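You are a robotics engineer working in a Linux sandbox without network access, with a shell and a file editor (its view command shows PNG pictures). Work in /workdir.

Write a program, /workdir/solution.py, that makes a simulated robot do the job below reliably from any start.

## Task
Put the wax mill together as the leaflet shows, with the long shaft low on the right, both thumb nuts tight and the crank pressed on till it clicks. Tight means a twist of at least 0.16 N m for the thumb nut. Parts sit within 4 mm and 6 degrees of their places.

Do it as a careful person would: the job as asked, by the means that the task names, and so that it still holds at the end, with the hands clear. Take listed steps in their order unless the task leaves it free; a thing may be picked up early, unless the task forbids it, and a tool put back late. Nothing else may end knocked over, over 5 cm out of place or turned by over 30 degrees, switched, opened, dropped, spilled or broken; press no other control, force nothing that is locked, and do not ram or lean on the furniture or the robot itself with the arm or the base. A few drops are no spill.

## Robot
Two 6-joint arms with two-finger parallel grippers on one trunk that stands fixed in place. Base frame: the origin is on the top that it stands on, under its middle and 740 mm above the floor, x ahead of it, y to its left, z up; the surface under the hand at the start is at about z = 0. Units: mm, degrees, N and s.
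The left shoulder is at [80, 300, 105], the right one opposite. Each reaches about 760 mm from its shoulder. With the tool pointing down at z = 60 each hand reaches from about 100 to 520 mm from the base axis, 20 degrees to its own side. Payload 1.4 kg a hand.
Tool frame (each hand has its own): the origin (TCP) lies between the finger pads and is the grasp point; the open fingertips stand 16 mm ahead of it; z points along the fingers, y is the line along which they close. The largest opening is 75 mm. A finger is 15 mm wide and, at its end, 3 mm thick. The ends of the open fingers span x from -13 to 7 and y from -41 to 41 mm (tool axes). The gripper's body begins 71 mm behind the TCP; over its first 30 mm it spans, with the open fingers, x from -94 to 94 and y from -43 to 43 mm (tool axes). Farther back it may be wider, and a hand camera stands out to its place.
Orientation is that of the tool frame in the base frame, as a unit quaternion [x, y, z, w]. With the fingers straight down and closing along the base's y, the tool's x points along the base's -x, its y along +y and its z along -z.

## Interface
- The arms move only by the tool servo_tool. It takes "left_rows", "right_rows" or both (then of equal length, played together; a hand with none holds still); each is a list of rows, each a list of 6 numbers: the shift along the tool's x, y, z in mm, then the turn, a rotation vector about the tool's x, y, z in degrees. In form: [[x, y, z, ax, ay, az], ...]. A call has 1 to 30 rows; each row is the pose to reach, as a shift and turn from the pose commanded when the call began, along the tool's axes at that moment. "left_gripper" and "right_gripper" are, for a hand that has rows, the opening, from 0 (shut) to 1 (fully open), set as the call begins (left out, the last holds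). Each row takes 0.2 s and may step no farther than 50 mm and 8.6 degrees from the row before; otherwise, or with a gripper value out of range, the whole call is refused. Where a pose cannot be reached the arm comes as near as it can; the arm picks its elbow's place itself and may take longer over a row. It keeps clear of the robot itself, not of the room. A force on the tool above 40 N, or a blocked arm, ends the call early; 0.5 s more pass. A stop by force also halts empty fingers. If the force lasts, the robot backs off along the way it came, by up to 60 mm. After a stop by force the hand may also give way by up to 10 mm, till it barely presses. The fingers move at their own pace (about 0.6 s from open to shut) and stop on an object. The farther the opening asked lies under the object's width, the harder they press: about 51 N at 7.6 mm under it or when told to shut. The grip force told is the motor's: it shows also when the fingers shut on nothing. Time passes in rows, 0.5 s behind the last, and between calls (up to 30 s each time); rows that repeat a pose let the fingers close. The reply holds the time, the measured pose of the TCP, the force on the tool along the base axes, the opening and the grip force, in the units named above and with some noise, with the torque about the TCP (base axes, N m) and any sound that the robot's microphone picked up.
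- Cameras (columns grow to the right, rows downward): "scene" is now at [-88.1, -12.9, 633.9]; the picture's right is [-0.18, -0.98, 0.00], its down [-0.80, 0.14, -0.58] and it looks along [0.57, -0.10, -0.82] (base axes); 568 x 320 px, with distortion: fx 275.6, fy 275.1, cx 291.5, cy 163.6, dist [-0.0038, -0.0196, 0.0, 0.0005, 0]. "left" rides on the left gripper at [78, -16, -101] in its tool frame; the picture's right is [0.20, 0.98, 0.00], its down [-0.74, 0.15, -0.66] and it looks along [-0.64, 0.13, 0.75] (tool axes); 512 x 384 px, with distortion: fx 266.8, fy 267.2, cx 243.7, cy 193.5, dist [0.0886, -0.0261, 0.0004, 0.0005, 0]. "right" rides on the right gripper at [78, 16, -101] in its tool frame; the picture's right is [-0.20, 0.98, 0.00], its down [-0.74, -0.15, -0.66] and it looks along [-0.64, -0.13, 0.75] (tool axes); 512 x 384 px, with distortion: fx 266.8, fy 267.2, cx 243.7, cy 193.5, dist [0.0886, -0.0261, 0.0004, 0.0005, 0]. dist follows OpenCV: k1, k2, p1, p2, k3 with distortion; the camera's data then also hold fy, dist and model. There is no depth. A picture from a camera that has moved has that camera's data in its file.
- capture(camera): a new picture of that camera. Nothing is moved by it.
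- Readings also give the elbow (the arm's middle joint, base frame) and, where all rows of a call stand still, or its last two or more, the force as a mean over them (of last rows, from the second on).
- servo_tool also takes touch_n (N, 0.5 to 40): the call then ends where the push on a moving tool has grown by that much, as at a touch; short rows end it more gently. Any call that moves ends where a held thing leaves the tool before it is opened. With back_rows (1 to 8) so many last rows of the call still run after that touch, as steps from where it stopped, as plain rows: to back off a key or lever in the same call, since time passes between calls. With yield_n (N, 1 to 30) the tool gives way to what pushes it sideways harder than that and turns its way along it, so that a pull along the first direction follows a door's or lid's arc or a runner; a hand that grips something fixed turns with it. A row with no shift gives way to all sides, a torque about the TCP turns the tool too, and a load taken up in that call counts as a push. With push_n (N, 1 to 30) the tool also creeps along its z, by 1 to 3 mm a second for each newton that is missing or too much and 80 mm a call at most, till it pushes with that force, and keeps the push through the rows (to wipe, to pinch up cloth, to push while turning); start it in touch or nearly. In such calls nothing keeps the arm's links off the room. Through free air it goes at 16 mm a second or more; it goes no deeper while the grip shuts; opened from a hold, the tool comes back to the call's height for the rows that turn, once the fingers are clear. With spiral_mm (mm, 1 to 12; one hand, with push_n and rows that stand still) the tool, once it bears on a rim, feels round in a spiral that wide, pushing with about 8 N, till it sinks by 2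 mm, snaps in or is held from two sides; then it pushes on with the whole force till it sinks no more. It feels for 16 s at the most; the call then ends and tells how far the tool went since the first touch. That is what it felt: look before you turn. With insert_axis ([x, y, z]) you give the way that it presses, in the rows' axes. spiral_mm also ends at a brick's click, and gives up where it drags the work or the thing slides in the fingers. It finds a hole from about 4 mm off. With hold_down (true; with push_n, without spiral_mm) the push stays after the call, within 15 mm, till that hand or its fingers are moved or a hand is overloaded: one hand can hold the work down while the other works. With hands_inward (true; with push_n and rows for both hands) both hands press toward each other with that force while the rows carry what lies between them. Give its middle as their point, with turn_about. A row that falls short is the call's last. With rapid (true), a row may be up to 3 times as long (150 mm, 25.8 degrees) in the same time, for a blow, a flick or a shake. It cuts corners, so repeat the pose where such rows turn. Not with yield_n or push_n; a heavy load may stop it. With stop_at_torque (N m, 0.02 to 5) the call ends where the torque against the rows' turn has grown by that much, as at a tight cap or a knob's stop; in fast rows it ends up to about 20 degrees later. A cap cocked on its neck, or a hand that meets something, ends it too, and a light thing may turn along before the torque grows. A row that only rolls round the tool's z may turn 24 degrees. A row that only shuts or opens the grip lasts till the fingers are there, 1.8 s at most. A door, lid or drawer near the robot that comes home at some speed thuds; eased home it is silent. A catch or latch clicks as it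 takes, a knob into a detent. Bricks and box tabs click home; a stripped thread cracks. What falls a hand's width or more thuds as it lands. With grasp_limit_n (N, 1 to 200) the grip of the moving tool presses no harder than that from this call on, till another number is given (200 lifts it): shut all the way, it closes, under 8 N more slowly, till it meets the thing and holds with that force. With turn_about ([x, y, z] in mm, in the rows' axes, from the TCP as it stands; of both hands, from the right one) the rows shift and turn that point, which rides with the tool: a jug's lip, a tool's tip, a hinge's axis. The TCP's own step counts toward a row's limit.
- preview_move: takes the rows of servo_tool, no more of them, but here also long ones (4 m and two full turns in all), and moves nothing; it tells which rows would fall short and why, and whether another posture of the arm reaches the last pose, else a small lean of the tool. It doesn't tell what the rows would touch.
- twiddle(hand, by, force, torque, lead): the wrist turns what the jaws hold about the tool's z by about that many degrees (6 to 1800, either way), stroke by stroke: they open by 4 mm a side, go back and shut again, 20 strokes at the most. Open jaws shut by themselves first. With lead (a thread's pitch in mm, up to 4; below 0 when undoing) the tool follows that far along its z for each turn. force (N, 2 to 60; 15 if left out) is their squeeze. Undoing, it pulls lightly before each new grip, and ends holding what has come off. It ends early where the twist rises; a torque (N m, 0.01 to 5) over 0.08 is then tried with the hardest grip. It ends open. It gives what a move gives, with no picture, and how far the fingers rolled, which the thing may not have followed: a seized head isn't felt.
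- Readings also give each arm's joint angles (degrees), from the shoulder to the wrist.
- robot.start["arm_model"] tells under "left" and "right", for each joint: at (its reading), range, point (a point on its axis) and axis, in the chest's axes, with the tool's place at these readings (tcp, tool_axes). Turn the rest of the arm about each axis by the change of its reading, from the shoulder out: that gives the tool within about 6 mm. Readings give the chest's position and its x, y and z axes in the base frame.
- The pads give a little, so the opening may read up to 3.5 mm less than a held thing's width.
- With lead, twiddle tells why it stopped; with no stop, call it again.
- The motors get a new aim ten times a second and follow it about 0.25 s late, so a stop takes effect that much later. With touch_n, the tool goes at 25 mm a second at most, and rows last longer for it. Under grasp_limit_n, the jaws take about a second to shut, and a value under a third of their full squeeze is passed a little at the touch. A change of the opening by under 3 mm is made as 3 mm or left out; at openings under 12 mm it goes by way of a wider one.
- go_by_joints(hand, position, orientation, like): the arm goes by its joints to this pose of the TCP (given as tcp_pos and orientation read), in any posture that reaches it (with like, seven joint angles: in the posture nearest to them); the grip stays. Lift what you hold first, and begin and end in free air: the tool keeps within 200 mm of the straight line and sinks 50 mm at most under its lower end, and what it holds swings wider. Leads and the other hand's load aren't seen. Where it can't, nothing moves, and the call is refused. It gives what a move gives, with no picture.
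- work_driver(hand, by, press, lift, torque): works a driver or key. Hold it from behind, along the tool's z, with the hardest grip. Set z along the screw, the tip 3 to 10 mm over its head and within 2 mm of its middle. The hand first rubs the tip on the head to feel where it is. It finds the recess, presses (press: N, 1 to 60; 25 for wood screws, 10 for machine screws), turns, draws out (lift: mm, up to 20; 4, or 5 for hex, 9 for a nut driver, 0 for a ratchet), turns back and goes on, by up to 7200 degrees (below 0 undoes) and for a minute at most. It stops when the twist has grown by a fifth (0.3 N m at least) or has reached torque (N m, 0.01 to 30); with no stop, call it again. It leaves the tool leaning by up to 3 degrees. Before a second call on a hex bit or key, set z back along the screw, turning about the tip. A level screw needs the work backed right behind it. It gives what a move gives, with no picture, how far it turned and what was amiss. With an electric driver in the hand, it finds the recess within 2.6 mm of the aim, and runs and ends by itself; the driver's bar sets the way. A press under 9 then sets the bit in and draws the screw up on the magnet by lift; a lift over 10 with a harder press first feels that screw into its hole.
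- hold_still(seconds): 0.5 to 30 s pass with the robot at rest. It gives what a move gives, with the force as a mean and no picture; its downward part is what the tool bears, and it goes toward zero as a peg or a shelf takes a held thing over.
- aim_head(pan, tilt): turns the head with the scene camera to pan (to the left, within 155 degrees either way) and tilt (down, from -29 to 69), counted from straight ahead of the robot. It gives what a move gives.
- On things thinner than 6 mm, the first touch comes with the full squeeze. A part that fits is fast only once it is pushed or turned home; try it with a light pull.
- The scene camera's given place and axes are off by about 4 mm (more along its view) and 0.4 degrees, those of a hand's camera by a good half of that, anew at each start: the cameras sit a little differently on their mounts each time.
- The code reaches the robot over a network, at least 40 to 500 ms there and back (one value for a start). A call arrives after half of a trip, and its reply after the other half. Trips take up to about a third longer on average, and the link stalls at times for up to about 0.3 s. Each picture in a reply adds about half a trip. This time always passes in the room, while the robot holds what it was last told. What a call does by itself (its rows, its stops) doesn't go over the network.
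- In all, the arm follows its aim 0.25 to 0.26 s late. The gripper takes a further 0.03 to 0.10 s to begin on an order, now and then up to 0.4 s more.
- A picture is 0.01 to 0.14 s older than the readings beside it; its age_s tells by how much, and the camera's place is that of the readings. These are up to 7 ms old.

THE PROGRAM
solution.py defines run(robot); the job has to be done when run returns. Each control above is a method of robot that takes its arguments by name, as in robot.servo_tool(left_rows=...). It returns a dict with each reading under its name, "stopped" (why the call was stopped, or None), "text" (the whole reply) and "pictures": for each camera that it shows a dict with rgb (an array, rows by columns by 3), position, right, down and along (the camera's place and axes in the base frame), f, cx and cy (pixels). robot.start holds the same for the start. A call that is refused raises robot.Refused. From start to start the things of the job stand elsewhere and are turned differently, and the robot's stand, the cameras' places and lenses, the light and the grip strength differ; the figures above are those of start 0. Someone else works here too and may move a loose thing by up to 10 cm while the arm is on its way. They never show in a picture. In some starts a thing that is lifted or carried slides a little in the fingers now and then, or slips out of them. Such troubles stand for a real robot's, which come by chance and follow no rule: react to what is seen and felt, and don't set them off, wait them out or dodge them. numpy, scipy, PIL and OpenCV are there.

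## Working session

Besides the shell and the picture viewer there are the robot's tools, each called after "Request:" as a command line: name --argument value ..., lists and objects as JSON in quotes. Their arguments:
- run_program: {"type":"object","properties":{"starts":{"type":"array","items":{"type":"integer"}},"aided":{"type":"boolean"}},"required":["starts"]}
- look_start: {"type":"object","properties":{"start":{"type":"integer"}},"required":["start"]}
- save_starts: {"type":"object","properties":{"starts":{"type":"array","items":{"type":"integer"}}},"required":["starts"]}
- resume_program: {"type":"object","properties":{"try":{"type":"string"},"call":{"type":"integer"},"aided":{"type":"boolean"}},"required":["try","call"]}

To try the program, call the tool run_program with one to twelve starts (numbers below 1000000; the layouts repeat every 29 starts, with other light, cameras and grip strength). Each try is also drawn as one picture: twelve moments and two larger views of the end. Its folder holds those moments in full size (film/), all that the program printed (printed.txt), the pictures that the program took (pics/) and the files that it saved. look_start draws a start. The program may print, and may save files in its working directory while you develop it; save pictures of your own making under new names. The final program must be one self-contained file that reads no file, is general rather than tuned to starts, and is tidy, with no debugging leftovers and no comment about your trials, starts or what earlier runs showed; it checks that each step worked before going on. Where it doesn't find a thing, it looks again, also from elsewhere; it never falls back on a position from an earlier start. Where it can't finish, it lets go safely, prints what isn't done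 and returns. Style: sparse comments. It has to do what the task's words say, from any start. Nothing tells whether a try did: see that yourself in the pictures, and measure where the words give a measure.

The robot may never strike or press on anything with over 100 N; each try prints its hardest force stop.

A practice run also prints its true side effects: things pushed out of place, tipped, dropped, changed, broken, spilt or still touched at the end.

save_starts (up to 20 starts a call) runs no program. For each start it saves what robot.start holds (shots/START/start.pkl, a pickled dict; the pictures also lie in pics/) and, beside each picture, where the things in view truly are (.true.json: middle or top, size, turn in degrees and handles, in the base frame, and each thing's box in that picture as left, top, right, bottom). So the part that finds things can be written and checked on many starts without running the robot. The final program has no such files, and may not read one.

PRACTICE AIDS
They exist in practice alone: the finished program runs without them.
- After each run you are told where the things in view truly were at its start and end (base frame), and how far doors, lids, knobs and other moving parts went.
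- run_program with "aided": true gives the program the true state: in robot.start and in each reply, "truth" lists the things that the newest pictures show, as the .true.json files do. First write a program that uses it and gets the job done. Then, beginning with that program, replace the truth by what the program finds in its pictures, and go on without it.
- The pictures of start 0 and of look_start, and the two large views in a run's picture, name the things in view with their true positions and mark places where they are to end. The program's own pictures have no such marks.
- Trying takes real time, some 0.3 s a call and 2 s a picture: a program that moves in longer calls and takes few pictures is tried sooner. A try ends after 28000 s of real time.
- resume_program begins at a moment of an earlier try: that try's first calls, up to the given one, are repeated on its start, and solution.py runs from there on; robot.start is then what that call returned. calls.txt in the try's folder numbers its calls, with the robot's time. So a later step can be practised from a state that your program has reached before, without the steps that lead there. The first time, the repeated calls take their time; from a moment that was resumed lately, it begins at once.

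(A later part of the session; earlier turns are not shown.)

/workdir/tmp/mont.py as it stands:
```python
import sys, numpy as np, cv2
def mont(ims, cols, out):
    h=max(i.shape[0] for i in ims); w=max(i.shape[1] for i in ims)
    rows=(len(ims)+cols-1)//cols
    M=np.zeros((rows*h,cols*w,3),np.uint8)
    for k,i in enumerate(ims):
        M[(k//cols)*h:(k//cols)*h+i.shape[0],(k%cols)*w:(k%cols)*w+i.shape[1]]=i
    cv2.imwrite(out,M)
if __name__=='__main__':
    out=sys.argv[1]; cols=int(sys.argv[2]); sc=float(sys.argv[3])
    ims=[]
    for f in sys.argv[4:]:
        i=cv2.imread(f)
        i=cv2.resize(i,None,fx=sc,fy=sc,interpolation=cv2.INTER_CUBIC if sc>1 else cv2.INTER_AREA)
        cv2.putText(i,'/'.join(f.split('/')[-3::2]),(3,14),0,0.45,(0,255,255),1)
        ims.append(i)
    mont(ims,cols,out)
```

```bash
cd /workdir; cat src/j_hands.py src/k_job.py dev/harness.py
```

```text
from i_find import *


# ---------------------------------------------------------------- taking and leaving parts

# How far a part may have moved in the fingers (tool axes): hardly, a little, much.
SLIPS = [(0.3, 0.1, 0.3, 0.2, 0.5, 0.2), (2.5, 0.6, 2.5, 1.5, 5, 1.5), (7, 1.5, 7, 4, 14, 4)]
SHAKES = [(0.5, 0.5, 0.5, 0.6, 0.6, 0.6), (2.5, 2.5, 2.5, 4, 4, 4), (6, 6, 6, 9, 9, 9)]


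class Handler(Finder):
    def survey(self):
        self.search("frame")
        for arm in self.arms:
            self.calibrate(arm)
        for kind in COUNT:
            while kind in self.missing():
                self.search(kind)

    def calibrate(self, arm):
        """Learns the arm's errors from the frame, seen from several sides, and the camera's from the fingers."""
        tips = Thing("tips", np.eye(4))
        tips.hand = arm
        self.assume(tips, spread([0.4, 0.4, 0.4, 0.1, 0.1, 0.1]))
        seen = 0
        for x, y, z in ((0.6, 0.5, -0.6), (0.1, 0.75, -0.65), (0.8, 0.2, -0.55)):
            target = apply(self.frame.T, (0, 0, 90))
            self.go(arm, self.vantage([arm], target, (260, 300), np.array([x, -arm.side * y, z]), [self.frame])[1], 75)
            view = self.look(arm)
            m = self.match(view, tips, [])
            if m["share"] > 0.5:
                self.accept(m)
            seen += self.observe(view, self.frame, 0.33)
            self.scan(view)
        if seen < 2:
            raise Trouble(f"the {arm.hand} camera does not show the frame where it should be")

    def track(self, view, thing, doubts, least=0.3):
        """Follows a thing that may have moved by any of the doubts; tells whether it is there, or None if hidden."""
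        cov, best = self.cov, None
        for doubt in doubts:
            self.cov = cov.copy()
            self.loosen(thing, doubt)
            m = self.match(view, thing)
            if best is None or m["share"] > best[0]["share"] + 0.07:
                best = m, self.cov
        found = bool(best[0]["share"] > least) if best[0]["length"] > 80 else None
        self.cov = best[1] if found else cov
        if found:
            self.accept(best[0])
        return found

    def forget(self, thing):
        self.things.remove(thing)
        if thing.hand:
            thing.hand.load = None

    def confirm(self, arm, thing):
        """Looks at a part that is to be taken and follows it if it lies elsewhere."""
        view = self.look(arm)
        self.observe(view, self.frame, 0.4)
        self.loosen(thing, spread([0.5, 0.5, 0.05, 0.05, 0.05, 1]))
        m = self.match(view, thing)
        if abs(thing.T[2, 3] + thing.shape.low[2]) < 3:
            rivals = [(share, T) for cover, share, T in self.spot(view, thing.kind, thing)
                      if cover > 0.4 and norm(T[:3, 3] - thing.T[:3, 3]) < 130]
            share, T = min(rivals, key=lambda r: norm(r[1][:3, 3] - thing.T[:3, 3]), default=(0, None))
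            if share > m["share"] + 0.05:
                self.lay(thing, T, 4, 5)
                m = self.match(view, thing)
        if m["share"] < 0.3:
            self.forget(thing)
            raise Trouble(f"the {thing.kind} is not where it was")
        self.accept(m)

    def pick(self, thing, side):
        for _ in range(4):
            plan = self.plan(thing, side)
            arm, grasp, turn = plan.arm, plan.grasp, inv(thing.T) @ plan.picked
            self.go(arm, plan.picked @ grasp.T @ STANDOFF, grasp.opening)
            for reach in (STANDOFF, np.eye(4)):
                before = thing.T @ turn
                if reach is not STANDOFF:
                    self.straight(arm, before @ grasp.T @ pose(-14 * EZ), before @ grasp.T @ pose(-1.5 * EZ), step=14)
                self.confirm(arm, thing)
                change = untwist(inv(before) @ thing.T @ turn)
                if norm(change[:3]) > (15 if reach is STANDOFF else 6) or norm(change[3:]) > 15:
                    break
            else:
                self.settle(arm, thing.T @ turn @ grasp.T, 1.5, 1)
                return self.close_on(arm, thing, turn, grasp)
            if reach is not STANDOFF:
                self.straight(arm, arm.true() @ STANDOFF)
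        raise Trouble(f"the {thing.kind} did not stay put")

    def close_on(self, arm, thing, turn, grasp):
        self.grip(arm, 0)
        if not -4.5 < arm.opening - grasp.width < 3:
            self.grip(arm, grasp.opening)
            self.straight(arm, arm.true() @ STANDOFF)
            self.lay(thing, thing.T, 6, 15)
            raise Trouble(f"the fingers did not close on the {thing.kind}")
        off = untwist(inv(arm.true()) @ thing.T @ turn @ grasp.T) * [1, 0, 1, 0, 1, 0]
        thing.T, thing.hand, thing.grasp, arm.load = twist(off) @ inv(grasp.T), arm, grasp, thing
        self.assume(thing, spread([1.5, 0.5, 1.5, 1, 2, 1], inv(thing.T)))
        self.straight(arm, LIFT @ arm.true(), step=12)
        self.inspect(arm)

    def inspect(self, arm, pressing=False):
        """Looks at what a hand holds and at the mill; tells whether the part was seen."""
        thing, view = arm.load, self.look(arm)
        if pressing:
            self.loosen(arm, np.diag(REST_SIGMA ** 2) * 2, REST)
        seen = self.track(view, thing, [spread(s, inv(thing.T)) for s in SLIPS])
        if arm.opening < thing.grasp.width - 5 or (seen is False and not pressing):
            self.forget(thing)
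            raise Trouble(f"the {thing.kind} is no longer held as it was")
        self.observe(view, self.frame, 0.33)
        return seen

    def carry(self, thing, T, step=12.0, **options):
        self.straight(thing.hand, T @ inv(thing.T), step=step, **options)

    def align(self, thing, approach, k, within=0.7):
        """Brings a held part to one of the poses on its way, by sight."""
        arm = thing.hand
        for tries in range(5):
            self.inspect(arm)
            miss = untwist(inv(approach.way[k]) @ self.place(thing))
            if norm(miss * [1, 1, 1, 0.5, 0.5, 0.5]) < within + 0.15 * tries:
                break
            self.carry(thing, approach.way[k])

    def press(self, thing, T, shifts, step=5.0):
        """Leads a held part through shifts from a pose, as far as it will go."""
        arm, tool = thing.hand, T @ inv(thing.T)
        stops = [arm.true(arm.aim)] + [shifted(tool, self.frame.T[:3, :3] @ v) for v in shifts]
        return self.play(arm, lines(stops, step), pressing=True)

    def let_go(self, thing, exits):
        arm, opening = thing.hand, thing.grasp.width + 8
        self.play(arm, [arm.true(between(arm.read, arm.aim, 0.3))], pressing=True)
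        thing.T, thing.hand, arm.load = self.place(thing), None, None
        self.assume(thing, spread([1, 1, 1, 1, 1, 1]))
        self.grip(arm, opening)
        stops = self.exit_from(arm, thing, arm.true(), opening - 3, exits) or [shifted(arm.true(), 40 * EZ)]
        self.straight(arm, *stops, step=15)
from j_hands import *


# ---------------------------------------------------------------- the job

STEPS = [("trough", 1), ("long", 1), ("short", 1), ("block", 1), ("block", -1), ("bridge", 1),
         ("nut", 1), ("nut", -1), ("board", 1), ("crank", 1)]


def seat(kind, side):
    """Where a part belongs in the mill."""
    return pose(dict(trough=(0, 0, BASE_TOP), long=(0, 0, SHAFT_Z), short=(0, 0, SHAFT_Z + 44),
                     block=(0, side * CHEEK_Y, BLOCK_Z), bridge=(0, 0, BRIDGE_Z), board=(PIN_X, 0, BRACKET_TOP),
                     nut=(side * STUD_X, side * CHEEK_Y, BRIDGE_Z + 7.8), crank=(0, SHOULDER_Y, SHAFT_Z))[kind])


class Job(Handler):
    def miss(self, thing, side):
        """A part's shift and turn from its seat, in the mill's axes."""
        P = inv(self.frame.T @ seat(thing.kind, side)) @ self.place(thing)
        if thing.kind in ("long", "short", "crank", "nut"):
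            axis = EZ if thing.kind == "nut" else EY
            return np.r_[P[:3, 3], np.degrees(np.cross(axis, P[:3, :3] @ axis))]
        return min((untwist(P @ S) for S in SYMMETRIES[thing.kind]), key=lambda d: norm(d[3:]))

    def choose(self, kind, side):
        while not (loose := [t for t in self.of_kind(kind) if not t.fitted]):
            self.search(kind)
        return max(loose, key=lambda t: side * t.T[1, 3])

    def lay_down(self, thing, approach):
        self.go(thing.hand, approach.way[0] @ inv(thing.T))
        self.inspect(thing.hand)
        self.carry(thing, approach.way[1])
        self.press(thing, approach.way[2], [-2 * EZ])
        self.let_go(thing, approach.exits)
        self.lay(thing, on_ground(thing.T, thing.kind), 3, 5)

    def bring(self, thing, approach):
        self.go(thing.hand, approach.way[0] @ inv(thing.T))
        self.align(thing, approach, 0, 1.5 if thing.kind == "trough" else 3)
        self.carry(thing, approach.way[1])
        self.align(thing, approach, 1)

    def check(self, arm, thing):
        view = self.look(arm)
        self.observe(view, self.frame, 0.33)
        return self.track(view, thing, [spread(s) for s in SHAKES])

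    def insert(self, thing, approach, side):
        arm = thing.hand
        sway = [(0, 0, -4)]
        if thing.kind == "trough":
            sway += [(4, 0, -4), (4, 0, -4), (-4, 0, -4), (-4, 0, -4), (0, 0, -4)]
        if thing.kind in ("bridge", "board"):
            self.press(thing, approach.way[1], [(0, 0, -8)], 3)
            self.inspect(arm, True)
        self.press(thing, approach.way[2], sway, 8 if thing.kind in ("long", "short") else 5)
        self.inspect(arm, True)
        self.let_go(thing, approach.exits)
        self.check(arm, thing)
        thing.fitted = True

    def screw_on(self, thing, approach, side):
        arm = thing.hand
        self.press(thing, approach.way[2], [(0, 0, -1)], 2)
        self.inspect(arm, True)
        grip = inv(thing.T)
        for n in range(self.strokes):
            S = self.frame.T @ seat("nut", side)
            z = self.miss(thing, side)[2]
            base = S @ pose((z - 2) * EZ) @ pose(R=inv(self.frame.T)[:3, :3] @ approach.way[2][:3, :3])
            arc = base @ spins(2, np.linspace(0, -100, 14)[1:]) @ grip
            self.play(arm, arc, pressing=True)
            self.inspect(arm, True)
            thing.T, thing.hand, arm.load = self.place(thing), None, None
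            self.assume(thing, spread([1, 1, 1, 1, 1, 1]))
            self.grip(arm, 44)
            back = shifted(base, 2 * EZ) @ spins(2, np.linspace(-100, 0, 14)[1:]) @ grip
            self.play(arm, back, pressing=True)
            self.check(arm, thing)
            self.say("nut", self.miss(thing, side))
            self.settle(arm, S @ pose(self.miss(thing, side)[2] * EZ) @ pose(R=inv(S)[:3, :3] @ base[:3, :3]) @ grip, 1.2, 1)
            self.grip(arm, 0)
            T = inv(arm.true()) @ thing.T
            thing.T, thing.hand, arm.load = pose(T[:3, 3], inv(grip)[:3, :3]), arm, thing
            self.assume(thing, spread([1, 0.5, 1, 1, 2, 1], inv(thing.T)))
        self.let_go(thing, approach.exits)
        self.check(arm, thing)
        thing.fitted = True

    def press_on(self, thing, approach, side):
        arm = thing.hand
        self.press(thing, approach.way[1], [(0, 8, 0)], 3)
        self.inspect(arm, True)
        for y in (0, 6, 12):
            self.press(thing, approach.way[2], [(0, y, 0)], 3)
            self.inspect(arm, True)
        self.let_go(thing, approach.exits)
        self.check(arm, thing)
        thing.fitted = True

    strokes = 3

    def fit(self, kind, side):
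        for _ in range(4):
            thing = self.choose(kind, side)
            self.pick(thing, side)
            approach = self.plan(thing, side).approach
            if approach.frame:
                self.bring(thing, approach)
                self.checkpoint(f"{kind}{side}", thing=thing, approach=approach, side=side)
                return dict(nut=self.screw_on, crank=self.press_on).get(kind, self.insert)(thing, approach, side)
            self.lay_down(thing, approach)
import sys, os, pickle, time, traceback, glob
sys.path[:0]=['/workdir/src','/workdir/dev','/workdir/tmp']
import importlib
from k_job import *
import k_job
from viz import overlay, truth_pose
np.set_printoptions(linewidth=200,suppress=True,precision=1)
from viz import NAMED
NAME={id(v):k for k,v in NAMED.items()}
def _named(k): return NAMED[k]
Shape.__reduce__=lambda s:(_named,(NAME[id(s)],))
class Tap:
    def __init__(s,robot,n=0):
        s.robot=robot; s.start=robot.start; s.Refused=robot.Refused; s.n=n; s.t=robot.start['time_s']; s.truth=robot.start.get('truth'); s.out=open('calls.log','w')
    def __getattr__(s,name):
        def f(**k):
            try: r=getattr(s.robot,name)(**k)
            except s.Refused as e:
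                print('REFUSED',name,e); raise
            s.n+=1; s.t=r.get('time_s',s.t); s.truth=r.get('truth',s.truth); s.last=r
            h=[h for h in HANDS if h+'_rows' in k or k.get('hand')==h]
            line='%d %.1f %s '%(s.n,s.t,name)+' '.join('%s=%s'%(a,len(b) if a.endswith('rows') and a!='back_rows' else b) for a,b in k.items())
            for x in h: line+=' | %s F%s M%s o%.1f g%.0f'%(r[x+'_tcp_pos'],r[x+'_force'],r[x+'_wrist_torque'],r[x+'_opening'],r[x+'_gripper_force'])
            extra=[l for l in r['text'].split('\n') if l and not any(l.startswith(p) for p in('time_s','left_','right_','chest','head pan','truth'))]
            s.out.write(line+' '+' '.join(extra)[:300]+'\n'); s.out.flush()
            if r.get('stopped') or 'sound' in r['text'].lower(): print('  !',line,' '.join(extra)[:200])
            return r
        return f
class Dev(Job):
    view=None; verbose=True
    def log(s,*a):
        with open('log.txt','a') as f: print(*a,file=f)
    def say(s,*a): s.log('[%d %.0fs]'%(s.robot.n,s.robot.t),*a)
    def tell(s,*a): s.say(*a); print('[%d %.0fs]'%(s.robot.n,s.robot.t),*a,flush=True)
    def flush(s):
        v=s.view
        if v is None: return
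        s.view=None
        items=[(t.shape,T,[]) for t,T in v.drawn.items()]
        os.makedirs('ov',exist_ok=True)
        pickle.dump(dict(pic=v.pic,eye=v.eye.hand,items=[(t.kind,T) for t,T in v.drawn.items()],others=[(t.kind,T) for t,T in v.all],white=s.white.get(v.eye),truth=v.truth,state=v.state,label=v.label,prior=v.prior),open('ov/%04d.pkl'%v.n,'wb'))
    def shot(s,eye,picture):
        s.flush(); v=super().shot(eye,picture); v.drawn={}; v.truth=s.robot.truth; v.n=s.robot.n; v.pic=picture; v.label=''; v.prior=[]; s.view=v
        v.state=pickle.dumps({k:x for k,x in s.__dict__.items() if k not in('robot','view')}) if True else None
        v.all=[(t,s.seen_from(v,t,eye.errors)) for t in s.things]
        return v
    def match(s,view,thing,others=None):
        m=super().match(view,thing,others); m['thing']=thing; m['view']=view
        m['T0']=s.seen_from(view,thing,view.eye.errors)
        if thing is not s.trial:
            view.prior.append((thing.kind,m['T0'],m['before'],m['share'],[(NAME[id(a)],T) for a,T in (s.in_view(view,thing) if others is None else others) if id(a) in NAME]))
            if m['length']>0: view.label+=' %s%d'%(thing.kind[:3],100*m['share'])
        return m
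    def accept(s,m):
        super().accept(m); v=m['view']; t=m['thing']
        v.drawn[t]=s.seen_from(v,t,v.eye.errors)
        if s.verbose: s.log('    %d %s %s sh%.2f len%d d%s sd%s'%(v.n,v.eye.hand[0],t.kind,m['share'],m['length'],m['d'],np.sqrt(np.diag(m['after']))))
    def add(s,kind,T,view=None):
        n=len(s.things); super().add(kind,T,view); s.say('add',kind,T[:2,3],round(yaw_of(T)),len(s.things)>n)
    def plan(s,thing,side):
        p=super().plan(thing,side); g=p.grasp.T
        s.say('plan',thing.kind,p.arm.hand,'w',p.grasp.width,'pad',apply(g,8*EZ),'pitch',round(np.degrees(np.arcsin(-g[2,0]))),'final' if p.approach.frame else 'hop %s'%p.approach.way[-1][:2,3])
        return p
    def inspect(s,arm,*a,**k):
        t=arm.load; r=super().inspect(arm,*a,**k); P=inv(s.frame.T)@s.place(t)
        s.say('held',t.kind,'at',P[:3,3],'miss',s.miss(t,s.side)[3:],'TRUE',s.true_of(t)); return r
    def true_of(s,t):
        tr=s.robot.truth
        if not tr: return ''
        tr=tr['things'] if isinstance(tr,dict) else tr
        c=apply(s.place(t),(t.shape.low+t.shape.high)/2)
        near=[x for x in tr if truth_pose(x)[0]==t.kind]
        if not near: return '-'
        x=min(near,key=lambda x:norm(c-x['centre'])); F=s.frame.T[:3,3]; F0=np.array([round((F[0]+2)/50)*50-2,round(F[1]/50)*50,0])
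        return '%s yaw %s err %s'%(np.array(x['centre'])-F0,x['yaw'],(c-F)-(np.array(x['centre'])-F0))
    def check(s,arm,t):
        r=super().check(arm,t); s.say('check',t.kind,r,s.miss(t,s.side),'TRUE',s.true_of(t)); return r
    def checkpoint(s,name,**extra):
        s.flush(); d={k:v for k,v in s.__dict__.items() if k!='robot'}
        pickle.dump((d,s.robot.n,dict(extra,step=getattr(s,'step',0))),open('ck_%s.pkl'%name,'wb')); s.say('CHECKPOINT',name)
def load(robot,path):
    d,n,extra=pickle.load(open(path,'rb'))
    job=Dev.__new__(Dev); job.__dict__.update(d); job.robot=Tap(robot,n)
    return job,extra
def main(robot,resume=None,stop=len(STEPS),then=None):
    job=None
    try:
        if resume: job,extra=load(robot,resume); first=extra.get('step',0)
        else:
            job=Dev(Tap(robot)); job.survey(); first=0
            for a in job.arms: job.say(a.hand,a.errors)
        for i in range(first,stop):
            job.step=i; job.checkpoint(str(i)); job.side=STEPS[i][1]; job.say('STEP',STEPS[i])
            job.fit(*STEPS[i])
            for t in job.of_kind(STEPS[i][0]):
                if t.fitted: job.tell('miss',t.kind,job.miss(t,job.side))
        if first<stop: job.step=stop; job.checkpoint(str(stop))
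        if then: then(job)
    except Trouble as e: print('TROUBLE',e,[f.name for f in traceback.extract_tb(e.__traceback__)][1:])
    except Exception: traceback.print_exc(file=sys.stdout,limit=-3)
    if job: job.flush(); job.tell('end')

class Quiet:
    n=0;t=0
def replay(run,n):
    """world state before picture n of a run, and that picture's view"""
    d=pickle.load(open(glob.glob('/workdir/runs/%s*/ov/%04d.pkl'%(run,n))[0],'rb'))
    W=Job.__new__(Job); W.__dict__.update(pickle.loads(d['state']))
    eye=W.head if d['eye']=='scene' else W.arms[HANDS.index(d['eye'])]
    return W,W.shot(eye,d['pic']),d

def which(robot,*paths):
    """the checkpoint whose readings match those that the program starts with"""
    def err(p):
        d=pickle.load(open(p,'rb'))[0]
        return sum(norm(a.read[:3,3]-robot.start[a.hand+'_tcp_pos']) for a in d['arms'])
    ps=[q for p in paths for q in glob.glob('/workdir/runs/'+p)]
    p=min(ps,key=err); print('resume',p[14:],round(err(p),1)); return p
```

View /workdir/start0/pics/000_scene.png

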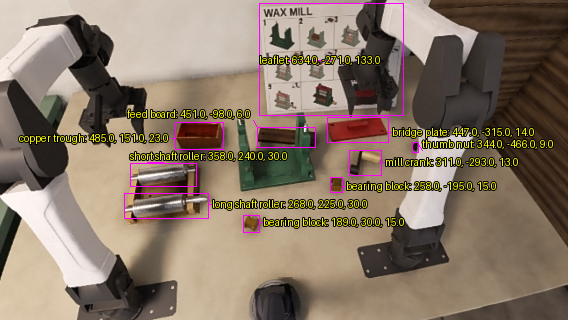

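```bash
cd /workdir; ls runs; ls runs/012_start0 runs/012_start0/film; cat tmp/show.sh tmp/ov.py; cat dev/viz.py; cat py; ls tmp
```

```text
002_start1
003_start2
004_start2
005_start2
006_start2
007_start2
008_start2
008_start5
009_start0
009_start2
010_start0
010_start2
011_start0
012_start0
012_start10
012_start11
012_start18
012_start2
012_start5
runs/012_start0:
calls.log
calls.txt
ck_0.pkl
ck_1.pkl
ck_2.pkl
ck_3.pkl
ck_4.pkl
ck_5.pkl
ck_6.pkl
ck_block-1.pkl
ck_block1.pkl
ck_bridge1.pkl
ck_long1.pkl
ck_nut1.pkl
ck_short1.pkl
ck_trough1.pkl
film
film.png
log.txt
ov
pics
printed.txt
solution.py

runs/012_start0/film:
00_0s.png
01_14s.png
02_46s.png
03_67s.png
04_93s.png
05_111s.png
06_146s.png
07_175s.png
08_218s.png
09_256s.png
10_320s.png
11_372s.png
#!/bin/bash
# show.sh run from to : merged log and calls
r=$(ls -d /workdir/runs/$1* | head -1)
( grep -v capture $r/calls.log | sed 's/left joints.*//; s/right joints.*//; s/servo_tool //; s/^\([0-9]*\) /\1 0 C /'; sed 's/^ *\[*\([0-9]*\) /\1 1 /' $r/log.txt ) | sort -s -n -k1,1 -k2,2 | awk -v a=$2 -v b=$3 '$1>=a && $1<=b {$2=""; print}' | grep -v "${4:-XXXX}" | cut -c1-190
# ov.py run cols scale calls...
from viz import *
import glob
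run=glob.glob('/workdir/runs/'+sys.argv[1]+'*')[0]; cols=int(sys.argv[2]); sc=float(sys.argv[3])
files=sorted(glob.glob(run+'/ov/*.pkl')); want=eval(sys.argv[4]) if len(sys.argv)>4 else None
ims=[]
for f in files:
    n=int(f[-8:-4])
    if want is not None and n not in want: continue
    d=pickle.load(open(f,'rb')); v=View(d['pic'])
    it=[(SHAPES[k],T) for k,T in d['items']]
    items=[(s,T,[o for o in it if o[1] is not T]) for s,T in it]
    if len(sys.argv)>5: items=[]
    ims.append(overlay(v,items,sc,str(n)+d['label'][:70]))
mont(ims,cols,'/workdir/tmp/a.png')
import sys; sys.path[:0]=['/workdir/src','/workdir/dev','/workdir/tmp']
from f_world import *
from mont import mont
import pickle,json,time
np.set_printoptions(linewidth=200,suppress=True,precision=2)
def overlay(v,items,sc=2,label='',gamma=.7):
    im=(255*(v.rgb[:,:,::-1]/255)**gamma).astype(np.uint8); im=cv2.resize(im,None,fx=sc,fy=sc,interpolation=cv2.INTER_CUBIC)
    for (shape,T,oth),col in zip(items,[(255,0,255),(255,255,0),(0,255,255),(255,0,0)]*9):
        e=v.outline(shape,T,oth,3)
        if e is None: continue
        for u in e['uv']:
            x,y=np.round((u+.5)*sc-.5).astype(int); im[y,x]=col
            if sc>1.5: im[y:y+2,x:x+1]=col
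    if v.size[0]==512: im=im[::-1,::-1].copy()
    cv2.putText(im,label,(3,14),0,0.5,(0,255,255),1)
    return im
def truth_pose(t):
    n=t['name']; x,y,_=t['centre']; yaw=t['yaw']
    k={'copper trough':'trough','long shaft roller':'long','short shaft roller':'short','bearing block':'block','bridge plate':'bridge','feed board':'board','thumb nut':'nut','mill crank':'crank','leaflet':'leaflet'}[n]
    if k=='crank': return k,flat(x,y,13,yaw)@pose((-29,37,0))
    if k=='leaflet': return k,flat(x,y,0,yaw+90)
    if k in('long','short'): return k,flat(x,y,t['centre'][2],wrap(yaw-90,180))@pose((0,14.25*(k=='long'),0))
    return k,flat(x,y,0,yaw-90)

NAMED=dict(SHAPES,f0=FINGERS[0],f1=FINGERS[1],palm=PALM,hl=HAND['left'],hr=HAND['right'],l0=LINKS[0],l1=LINKS[1],l2=LINKS[2],foot=ARM_FOOT,pole=HEAD_POLE)
#!/bin/bash
export OMP_NUM_THREADS=1 OPENBLAS_NUM_THREADS=1 PYTHONPATH=/workdir/dev:/workdir/src:/workdir/tmp:$PYTHONPATH
exec python3 "$@"
__pycache__
a.png
b.png
crop.py
cstat.py
dry
dry.py
frame.pkl
log.pkl
m.py
mont.py
o1.txt
o2.txt
ov.py
pairs.pkl
parts.pkl
rect.py
show.sh
t.py
t2.py
t3.py
t4.py
t5.py
t6.py
tri.py
```

```bash
cd /workdir; grep -n "STEP\|CHECKPOINT nut" runs/012_start0/log.txt | tail -3; grep -n "STEP\|CHECKPOINT nut" runs/012_start11/log.txt | tail -3; tail -n 5 runs/012_start11/calls.txt
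```

```text
246:[204 300s] STEP ('bridge', 1)
283:[232 334s] STEP ('nut', 1)
296:[244 353s] CHECKPOINT nut1
223:[189 354s] STEP ('bridge', 1)
260:[216 396s] STEP ('nut', 1)
274:[229 423s] CHECKPOINT nut1
252 464.8 s servo_tool
253 466.1 s servo_tool
254 467.8 s servo_tool
255 469.5 s servo_tool
256 469.9 s capture
```

View /workdir/runs/012_start11/film.png

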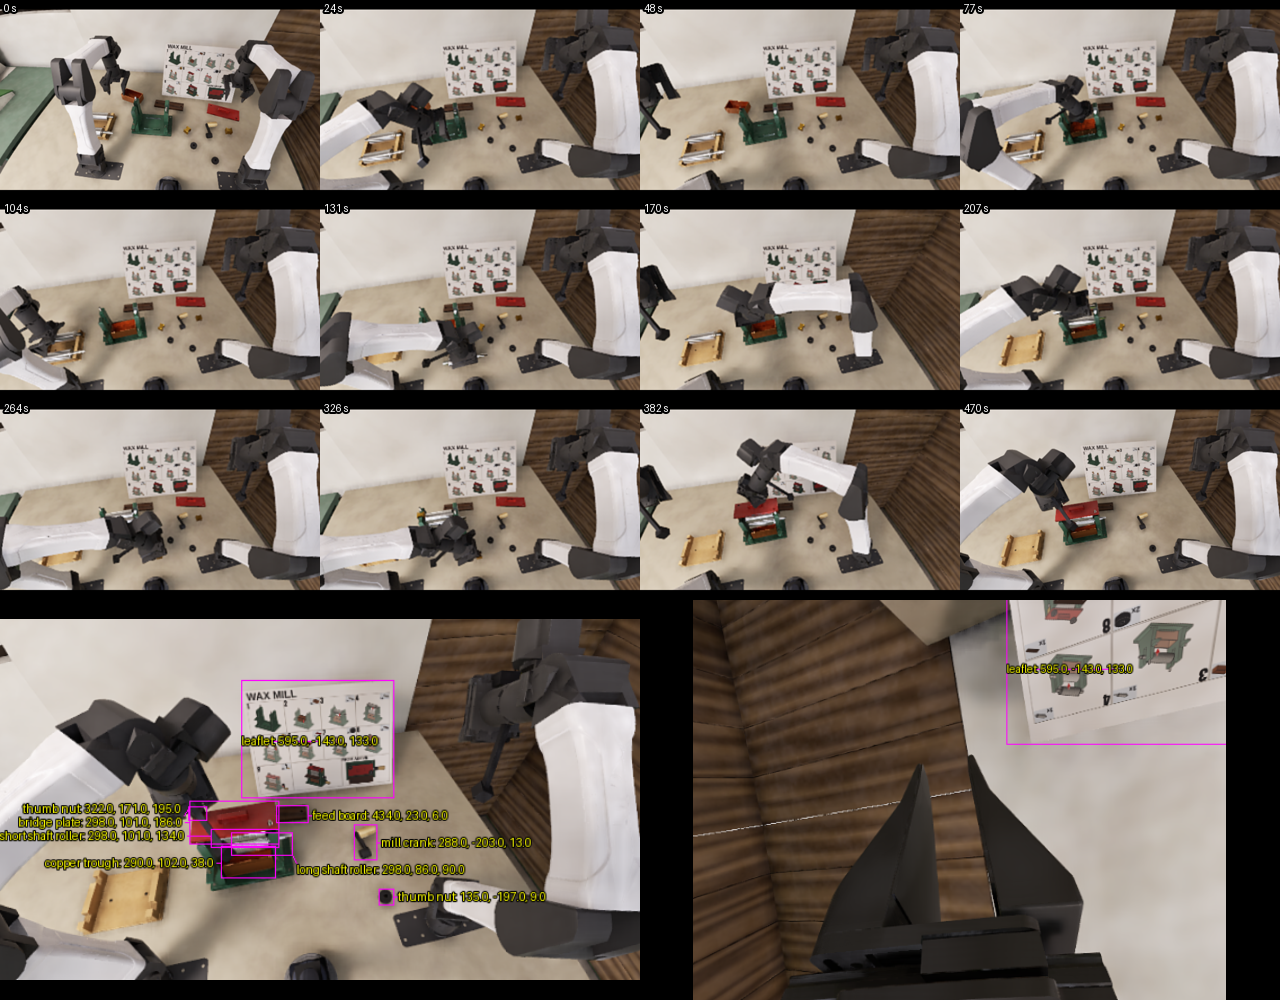

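```bash
cd /workdir; tmp/show.sh 012_start11 216 260; echo; tmp/show.sh 012_start0 240 270
```

```text
216  r frame sh0.76 len174 d[ 1.4 1. -0.3 0.2 -0. -0.2] sd[0.7 0.9 0.7 0.1 0.2 0.2]
216  r bridge sh0.67 len696 d[ 1.2 0. -0.1 -0.6 -0.5 -0.2] sd[0.1 0.6 0.3 0.2 0.3 0.2]
216  396s] check bridge True [ 0.7 1.5 0.3 -0.7 -0.4 -0. ] TRUE [ 0. 1. 186.] yaw -90.0 err [ 2. 1.3 -1.8]
216  396s] miss bridge [ 0.7 1.5 0.3 -0.7 -0.4 -0. ]
216  396s] CHECKPOINT 6
216  396s] STEP ('nut', 1)
216  396s] plan nut left w 30 pad [ 0. 0. 12.5] pitch 40 final
217  C 401.3 right_rows=17 | [281.2, -364.8, 326.9] F[1.3, 0.8, -0.5] M[-0.01, -0.01, -0.05] o21.6 g0
218  C 406.6 left_rows=19 left_gripper=0.72 | [178.2, -80.8, 63.0] F[0.5, 0.2, 0.9] M[0.06, 0.01, 0.01] o54.3 g0
219  l frame sh0.90 len47 d[ 0.3 -1.6 1. -0. -0.1 -0.1] sd[1.3 0.6 1. 0.3 0.3 0.3]
219  l nut sh0.66 len214 d[-0.5 1.6 1.6 -0.3 0.1 0.5] sd[0.4 0.8 0.4 0.3 0.3 6.2]
220  C 409.2 left_rows=4 | [186.5, -108.1, 26.8] F[-1.1, 1.5, 4.2] M[0.0, 0.07, -0.08] o54.3 g0
221  l nut sh0.41 len262 d[-0. 0.4 1.5 0. 0.2 1.3] sd[0.3 0.7 0.2 0.3 0.3 5.7]
222  C 411.2 left_rows=1 | [188.0, -109.5, 26.5] F[-0.7, 2.2, 2.2] M[-0.01, 0.02, -0.06] o54.3 g0
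223  C 412.7 left_rows=1 left_gripper=0.0 | [187.6, -110.2, 26.7] F[-0.5, 1.9, 1.1] M[0.0, -0.02, -0.08] o29.1 g58
224  C 414.3 left_rows=3 | [187.8, -109.3, 55.2] F[-0.3, -1.0, -1.6] M[-0.01, -0.01, -0.03] o28.8 g57
225  l nut sh0.39 len243 d[ 0.1 -0.2 0.5 -0.1 0.1 -0. ] sd[0.9 0.3 0.2 0.6 0.5 1. ]
225  414s] held nut at [-102.9 -204.8 27.2] miss [ 0.2 -0.1 0. ] TRUE [-103. -207. 36.] yaw 78.0 err [2.2 1.4 1.1]
225  414s] plan nut left w 30 pad [-0.1 0.2 11.7] pitch 40 final
226  C 420.5 left_rows=20 | [316.4, 164.5, 231.1] F[1.0, -3.2, 1.5] M[-0.01, -0.04, 0.04] o28.8 g57
227  l nut sh0.56 len244 d[ 0.4 0. -0.1 0.2 0. -0. ] sd[0.8 0.2 0.2 0.5 0.4 1. ]
227  l frame sh0.69 len66 d[-0.3 0.6 0.8 -0. -0. 0. ] sd[1.5 1.1 0.8 0.3 0.3 0.3]
227  420s] held nut at [ 23.1 69.5 207.4] miss [-0.2 0.1 0. ] TRUE [ 23. 70. 218.] yaw 167.0 err [ 1.1 0.4 -2.4]
228  C 422.8 left_rows=2 | [317.9, 166.0, 212.2] F[0.1, -3.4, 1.6] M[0.01, 0.03, 0.0] o28.8 g57
229  l nut sh0.48 len241 d[ 0.1 -0. -0. 0. -0. -0. ] sd[0.7 0.2 0.2 0.4 0.4 1.1]
229  l frame sh0.78 len270 d[ 1.5 0.3 -0.1 0. 0. 0.1] sd[0.8 0.9 0.6 0.3 0.3 0.2]
229  423s] held nut at [ 23.3 71. 188.6] miss [-0.1 0.1 0. ] TRUE [ 24. 71. 199.] yaw 167.0 err [ 0.2 0.8 -2.3]
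229  423s] CHECKPOINT nut1
230  C 425.3 left_rows=4 | [317.5, 166.1, 208.1] F[-3.2, -3.2, 9.1] M[0.34, 0.18, 0.04] o28.8 g57
231  l nut sh0.46 len241 d[ 0.1 0. -0. 0.1 0. -0. ] sd[0.7 0.2 0.2 0.4 0.4 1.1]
231  l frame sh0.74 len294 d[-0.3 -1. 0.2 -0.2 -0.1 0. ] sd[1.2 1.1 0.6 0.4 0.4 0.3]
231  425s] held nut at [ 23.5 71.3 184.5] miss [ 0. 0.2 -0. ] TRUE [ 24. 71. 196.] yaw 166.0 err [ 0.4 1.1 -3.4]
232  C 429.8 left_rows=13 | [322.4, 177.4, 204.7] F[-3.9, 0.7, -2.4] M[-0.05, -0.19, 0.04] o28.8 g57
233  l nut sh0.39 len246 d[-0.2 -0. 0.1 0. 0.2 -0. ] sd[0.7 0.2 0.2 0.4 0.4 1.1]
233  l frame sh0.77 len552 d[ 1. -1. -0.6 0.1 -0.1 0.2] sd[0.4 0.5 0.3 0.1 0.2 0.1]
233  430s] held nut at [ 23.5 72.4 185.4] miss [-0.1 0.4 0. ] TRUE [ 24. 71. 195.] yaw 67.0 err [ 0.4 2.1 -1.5]
234  C 432.1 left_rows=1 left_gripper=0.5866666666666667 | [323.6, 177.7, 204.0] F[-1.1, -0.1, -1.0] M[0.0, 0.0, 0.01] o44.0 g0
235  C 435.8 left_rows=13 | [319.9, 166.0, 208.2] F[-0.6, 2.6, -1.6] M[-0.03, 0.05, -0.03] o44.0 g0
236  l frame sh0.75 len294 d[ 0. -0.5 0.4 -0. 0. 0.1] sd[0.9 0.9 0.6 0.3 0.3 0.2]
236  l nut sh0.48 len274 d[ 1.5 -0.7 -0.7 0.4 0.4 -0.2] sd[0.4 0.8 0.2 0.5 0.6 1.2]
236  436s] check nut True [-0.9 -0. 7. 0.3 0.1 -0. ] TRUE [ 24. 71. 195.] yaw 66.0 err [-0. 0.7 -2.1]
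236  436s] nut [-0.9 -0. 7. 0.3 0.1 -0. ]
237  C 437.8 left_rows=1 | [317.4, 165.1, 208.1] F[-1.7, 1.5, -1.6] M[-0.02, -0.05, 0.03] o44.0 g0
238  C 439.1 left_rows=1 left_gripper=0.0 | [317.4, 165.0, 208.1] F[0.0, 0.9, -0.3] M[-0.03, 0.03, 0.03] o28.3 g57
239  C 442.6 left_rows=13 | [322.0, 176.0, 204.2] F[3.7, -0.8, 5.9] M[0.12, 0.33, 0.05] o28.3 g57
240  l nut sh0.45 len244 d[-0.3 -0. 0. -0. 0.6 -0. ] sd[0.8 0.3 0.2 0.6 0.5 1. ]
240  l frame sh0.75 len582 d[ 0.1 -1.5 -1.1 0.1 -0. 0.1] sd[0.5 0.5 0.2 0.1 0.2 0.1]
240  443s] held nut at [ 23.5 72.3 185.4] miss [ 0. -0. 0.] TRUE [ 24. 71. 195.] yaw -33.0 err [ 0.3 2. -1.5]
241  C 445.4 left_rows=1 left_gripper=0.5866666666666667 | [322.0, 175.8, 204.4] F[0.2, -0.4, 0.9] M[0.03, 0.02, -0.02] o44.2 g0
242  C 448.9 left_rows=13 | [318.9, 165.7, 206.7] F[-1.1, 3.1, -1.9] M[-0.04, 0.01, -0.05] o44.2 g0
243  l frame sh0.78 len276 d[ 0.4 -0.3 0.1 -0. 0. 0.3] sd[0.9 0.9 0.6 0.3 0.3 0.2]
243  l nut sh0.46 len265 d[ 1.6 -0.7 -0.9 -0.1 0.3 -0.2] sd[0.4 0.9 0.2 0.5 0.6 1.2]
243  449s] check nut True [-1. -0.3 6.8 0.3 0.1 -0. ] TRUE [ 24. 71. 195.] yaw -33.0 err [-0.1 0.5 -2.3]
243  449s] nut [-1. -0.3 6.8 0.3 0.1 -0. ]
244  C 450.9 left_rows=1 | [317.9, 164.6, 207.6] F[1.0, -0.1, 0.7] M[-0.02, 0.07, 0.02] o44.2 g0
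245  C 452.2 left_rows=1 left_gripper=0.0 | [318.0, 164.9, 207.6] F[-0.4, 0.7, 0.5] M[-0.01, 0.01, 0.0] o28.8 g57
246  C 455.7 left_rows=13 | [322.4, 176.1, 203.6] F[-2.3, -0.1, 0.1] M[0.0, -0.05, 0.06] o28.8 g57
247  l nut sh0.35 len253 d[-0.1 0. 0.3 -0. 0.6 0. ] sd[0.8 0.3 0.2 0.6 0.5 1. ]
247  l frame sh0.77 len534 d[ 0.6 -1. -0.5 0.1 -0. 0.2] sd[0.5 0.5 0.2 0.1 0.2 0.1]
247  456s] held nut at [ 23.6 72. 184.4] miss [ 0.1 -0. 0. ] TRUE [ 24. 71. 195.] yaw -133.0 err [ 0.4 1.8 -2.5]
248  C 457.9 left_rows=1 left_gripper=0.5866666666666667 | [321.8, 176.3, 203.3] F[1.9, -0.8, 0.3] M[-0.04, -0.03, 0.0] o43.7 g0
249  C 461.5 left_rows=13 | [318.6, 165.6, 207.6] F[0.7, 1.8, -0.5] M[-0.06, 0.02, -0.06] o43.7 g0
250  l frame sh0.79 len282 d[ 0.4 -0.1 -0. 0. 0. 0.3] sd[0.9 0.9 0.6 0.3 0.3 0.2]
250  l nut sh0.46 len273 d[ 1.4 -0.9 -0.1 -0.1 0.5 0.1] sd[0.3 0.9 0.2 0.5 0.6 1.2]
250  462s] check nut True [-1. -0.3 6.4 0.5 0.1 -0. ] TRUE [ 24. 71. 195.] yaw -133.0 err [-0.1 0.4 -2.7]
250  462s] nut [-1. -0.3 6.4 0.5 0.1 -0. ]
251  C 463.5 left_rows=1 | [318.7, 164.4, 207.7] F[-0.9, 1.2, -1.6] M[0.0, 0.02, 0.03] o43.7 g0
252  C 464.8 left_rows=1 left_gripper=0.0 | [318.4, 165.1, 207.7] F[0.7, -1.8, 3.9] M[0.1, 0.25, 0.0] o28.8 g57
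253  C 466.1 left_rows=1 | [318.1, 164.7, 207.6] F[-2.6, 3.1, 0.3] M[-0.09, -0.08, -0.08] o28.8 g57
254  C 467.8 left_rows=1 left_gripper=0.5066666666666667 | [318.2, 164.9, 207.7] F[-0.1, 0.4, 0.2] M[-0.03, 0.0, -0.02] o37.8 g0
255  C 469.5 left_rows=4 | [288.0, 153.3, 245.3] F[0.1, 0.8, -0.5] M[0.04, -0.04, 0.06] o37.8 g0
256  l frame sh0.77 len150 d[ 0.8 0.2 0.5 0. -0. 0. ] sd[1. 0.9 0.7 0.3 0.3 0.2]
256  l nut sh0.50 len213 d[-0.8 -0.2 0.7 -0.1 -0.4 -0.1] sd[1. 0.3 0.4 0.7 0.6 1.2]
256  470s] check nut True [-1.8 -0.9 6.8 0.3 0.1 -0. ] TRUE [ 24. 71. 195.] yaw -133.0 err [-1. -0.2 -2.3]
256  470s] miss nut [-1.8 -0.9 6.8 0.3 0.1 -0. ]
256  470s] CHECKPOINT 7
256  470s] end

240  r nut sh0.61 len249 d[ 1.5 -0.1 -0.7 -0.5 0.3 0.1] sd[0.9 0.3 0.2 0.5 0.5 1. ]
240  345s] held nut at [ -5.5 -409. 26.7] miss [-0.1 0.5 0. ] TRUE [ -6. -415. 37.] yaw -66.0 err [ 4. 5.9 -1.7]
240  345s] plan nut right w 30 pad [ 0. -0. 13.8] pitch 45 final
241  C 351.2 right_rows=20 | [374.4, 5.3, 225.3] F[5.5, 2.4, 2.7] M[-0.02, 0.03, 0.02] o28.4 g51
242  r nut sh0.56 len247 d[ 0.7 0.1 -0.1 0.2 -0.5 0. ] sd[0.8 0.2 0.2 0.4 0.4 1. ]
242  r frame sh0.59 len42 d[-1.2 -0.1 -0.2 -0.1 0.1 0. ] sd[1.2 1.8 0.8 0.4 0.4 0.3]
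242  351s] held nut at [ 23.4 69.9 208.2] miss [ 0.4 -0.1 0. ] TRUE [ 23. 72. 218.] yaw 49.0 err [ 1.7 -1.9 -1.5]
243  C 352.9 right_rows=2 | [374.7, 6.5, 206.5] F[6.2, 2.5, 3.8] M[-0.04, 0.04, 0.04] o28.4 g51
244  r nut sh0.50 len238 d[ 0.3 -0. -0.1 0.1 -0.2 0. ] sd[0.7 0.2 0.2 0.4 0.4 1.1]
244  r frame sh0.50 len42 d[-0.1 0.3 0.2 -0. -0. 0. ] sd[1.2 1.7 0.7 0.4 0.4 0.3]
244  353s] held nut at [ 23.5 70.8 188.8] miss [ 0.2 0.1 -0. ] TRUE [ 23. 74. 199.] yaw 49.0 err [ 1.7 -3.1 -1.9]
244  353s] CHECKPOINT nut1
245  C 355.2 right_rows=4 | [375.0, 8.0, 202.5] F[3.9, 1.3, 5.2] M[-0.02, 0.02, 0.0] o28.2 g51
246  r nut sh0.41 len237 d[-0. -0. 0. 0.1 1. 0. ] sd[0.7 0.2 0.1 0.4 0.4 1.1]
246  355s] held nut at [ 23.7 72.2 184.9] miss [-0.6 -0.1 0. ] TRUE [ 23. 75. 196.] yaw 49.0 err [ 1.9 -2.5 -2.9]
247  C 359.2 right_rows=13 | [373.5, 13.1, 207.5] F[-2.4, -5.5, -2.5] M[0.06, 0.05, 0.06] o28.2 g51
248  r nut sh0.58 len240 d[-0. 0.1 -0.1 0.3 1.2 0. ] sd[0.6 0.2 0.1 0.3 0.4 1.1]
248  r frame sh0.58 len318 d[-1.2 1.3 0.6 0.1 0.2 0.1] sd[1.6 0.7 0.7 0.3 0.5 0.2]
248  359s] held nut at [ 27.1 72.8 184.8] miss [ 0.9 -0.1 0. ] TRUE [ 27. 73. 196.] yaw -51.0 err [ 1.2 -0.1 -3. ]
249  C 361.0 right_rows=1 right_gripper=0.5866666666666667 | [373.6, 12.6, 207.0] F[0.6, 1.1, 1.5] M[0.05, -0.03, 0.02] o44.4 g0
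250  C 364.5 right_rows=13 | [374.8, 7.8, 204.0] F[-5.2, -2.2, -2.5] M[0.06, -0.01, 0.0] o44.4 g0
251  364s] check nut False [ 3.1 1.8 7. 0.9 -0.1 0. ] TRUE [287. 18. 9.] yaw 37.0 err [-258.8 54.9 184. ]
251  364s] nut [ 3.1 1.8 7. 0.9 -0.1 0. ]
252  C 366.4 right_rows=1 | [376.0, 5.8, 201.7] F[-4.0, -2.1, -3.4] M[-0.01, -0.05, -0.05] o44.4 g0
253  C 367.6 right_rows=1 right_gripper=0.0 | [376.1, 5.6, 201.7] F[1.1, 1.6, 1.0] M[0.0, 0.02, -0.05] o0.0 g39
254  C 371.0 right_rows=13 | [372.5, 9.9, 205.5] F[3.2, 5.0, 3.0] M[-0.03, 0.06, 0.1] o0.0 g39
255  371s] end
```

```bash
cd /workdir; ./py tmp/ov.py 012_start11 3 1 "range(222,258)" x; cat runs/012_start11/printed.txt | tail -30
```

```text
[47 96s] miss trough [-10.2   0.6   3.4   1.1   7.    2. ]
[90 182s] miss long [-0.1 -0.2  0.   0.7  0.  -0.3]
[115 225s] miss short [ 0.8  0.5 -0.5  0.2 -0.   0.5]
[152 290s] miss block [ 1.3 -0.  -1.  -0.4 -1.5  0. ]
[189 354s] miss block [ 2.4 -0.6 -0.8 -0.3 -2.8 -0.5]
[189 354s] miss block [  1.2 141.9  -0.9  -0.4  -1.5   0. ]
[216 396s] miss bridge [ 0.7  1.5  0.3 -0.7 -0.4 -0. ]
[256 470s] miss nut [-1.8 -0.9  6.8  0.3  0.1 -0. ]
[256 470s] end
```

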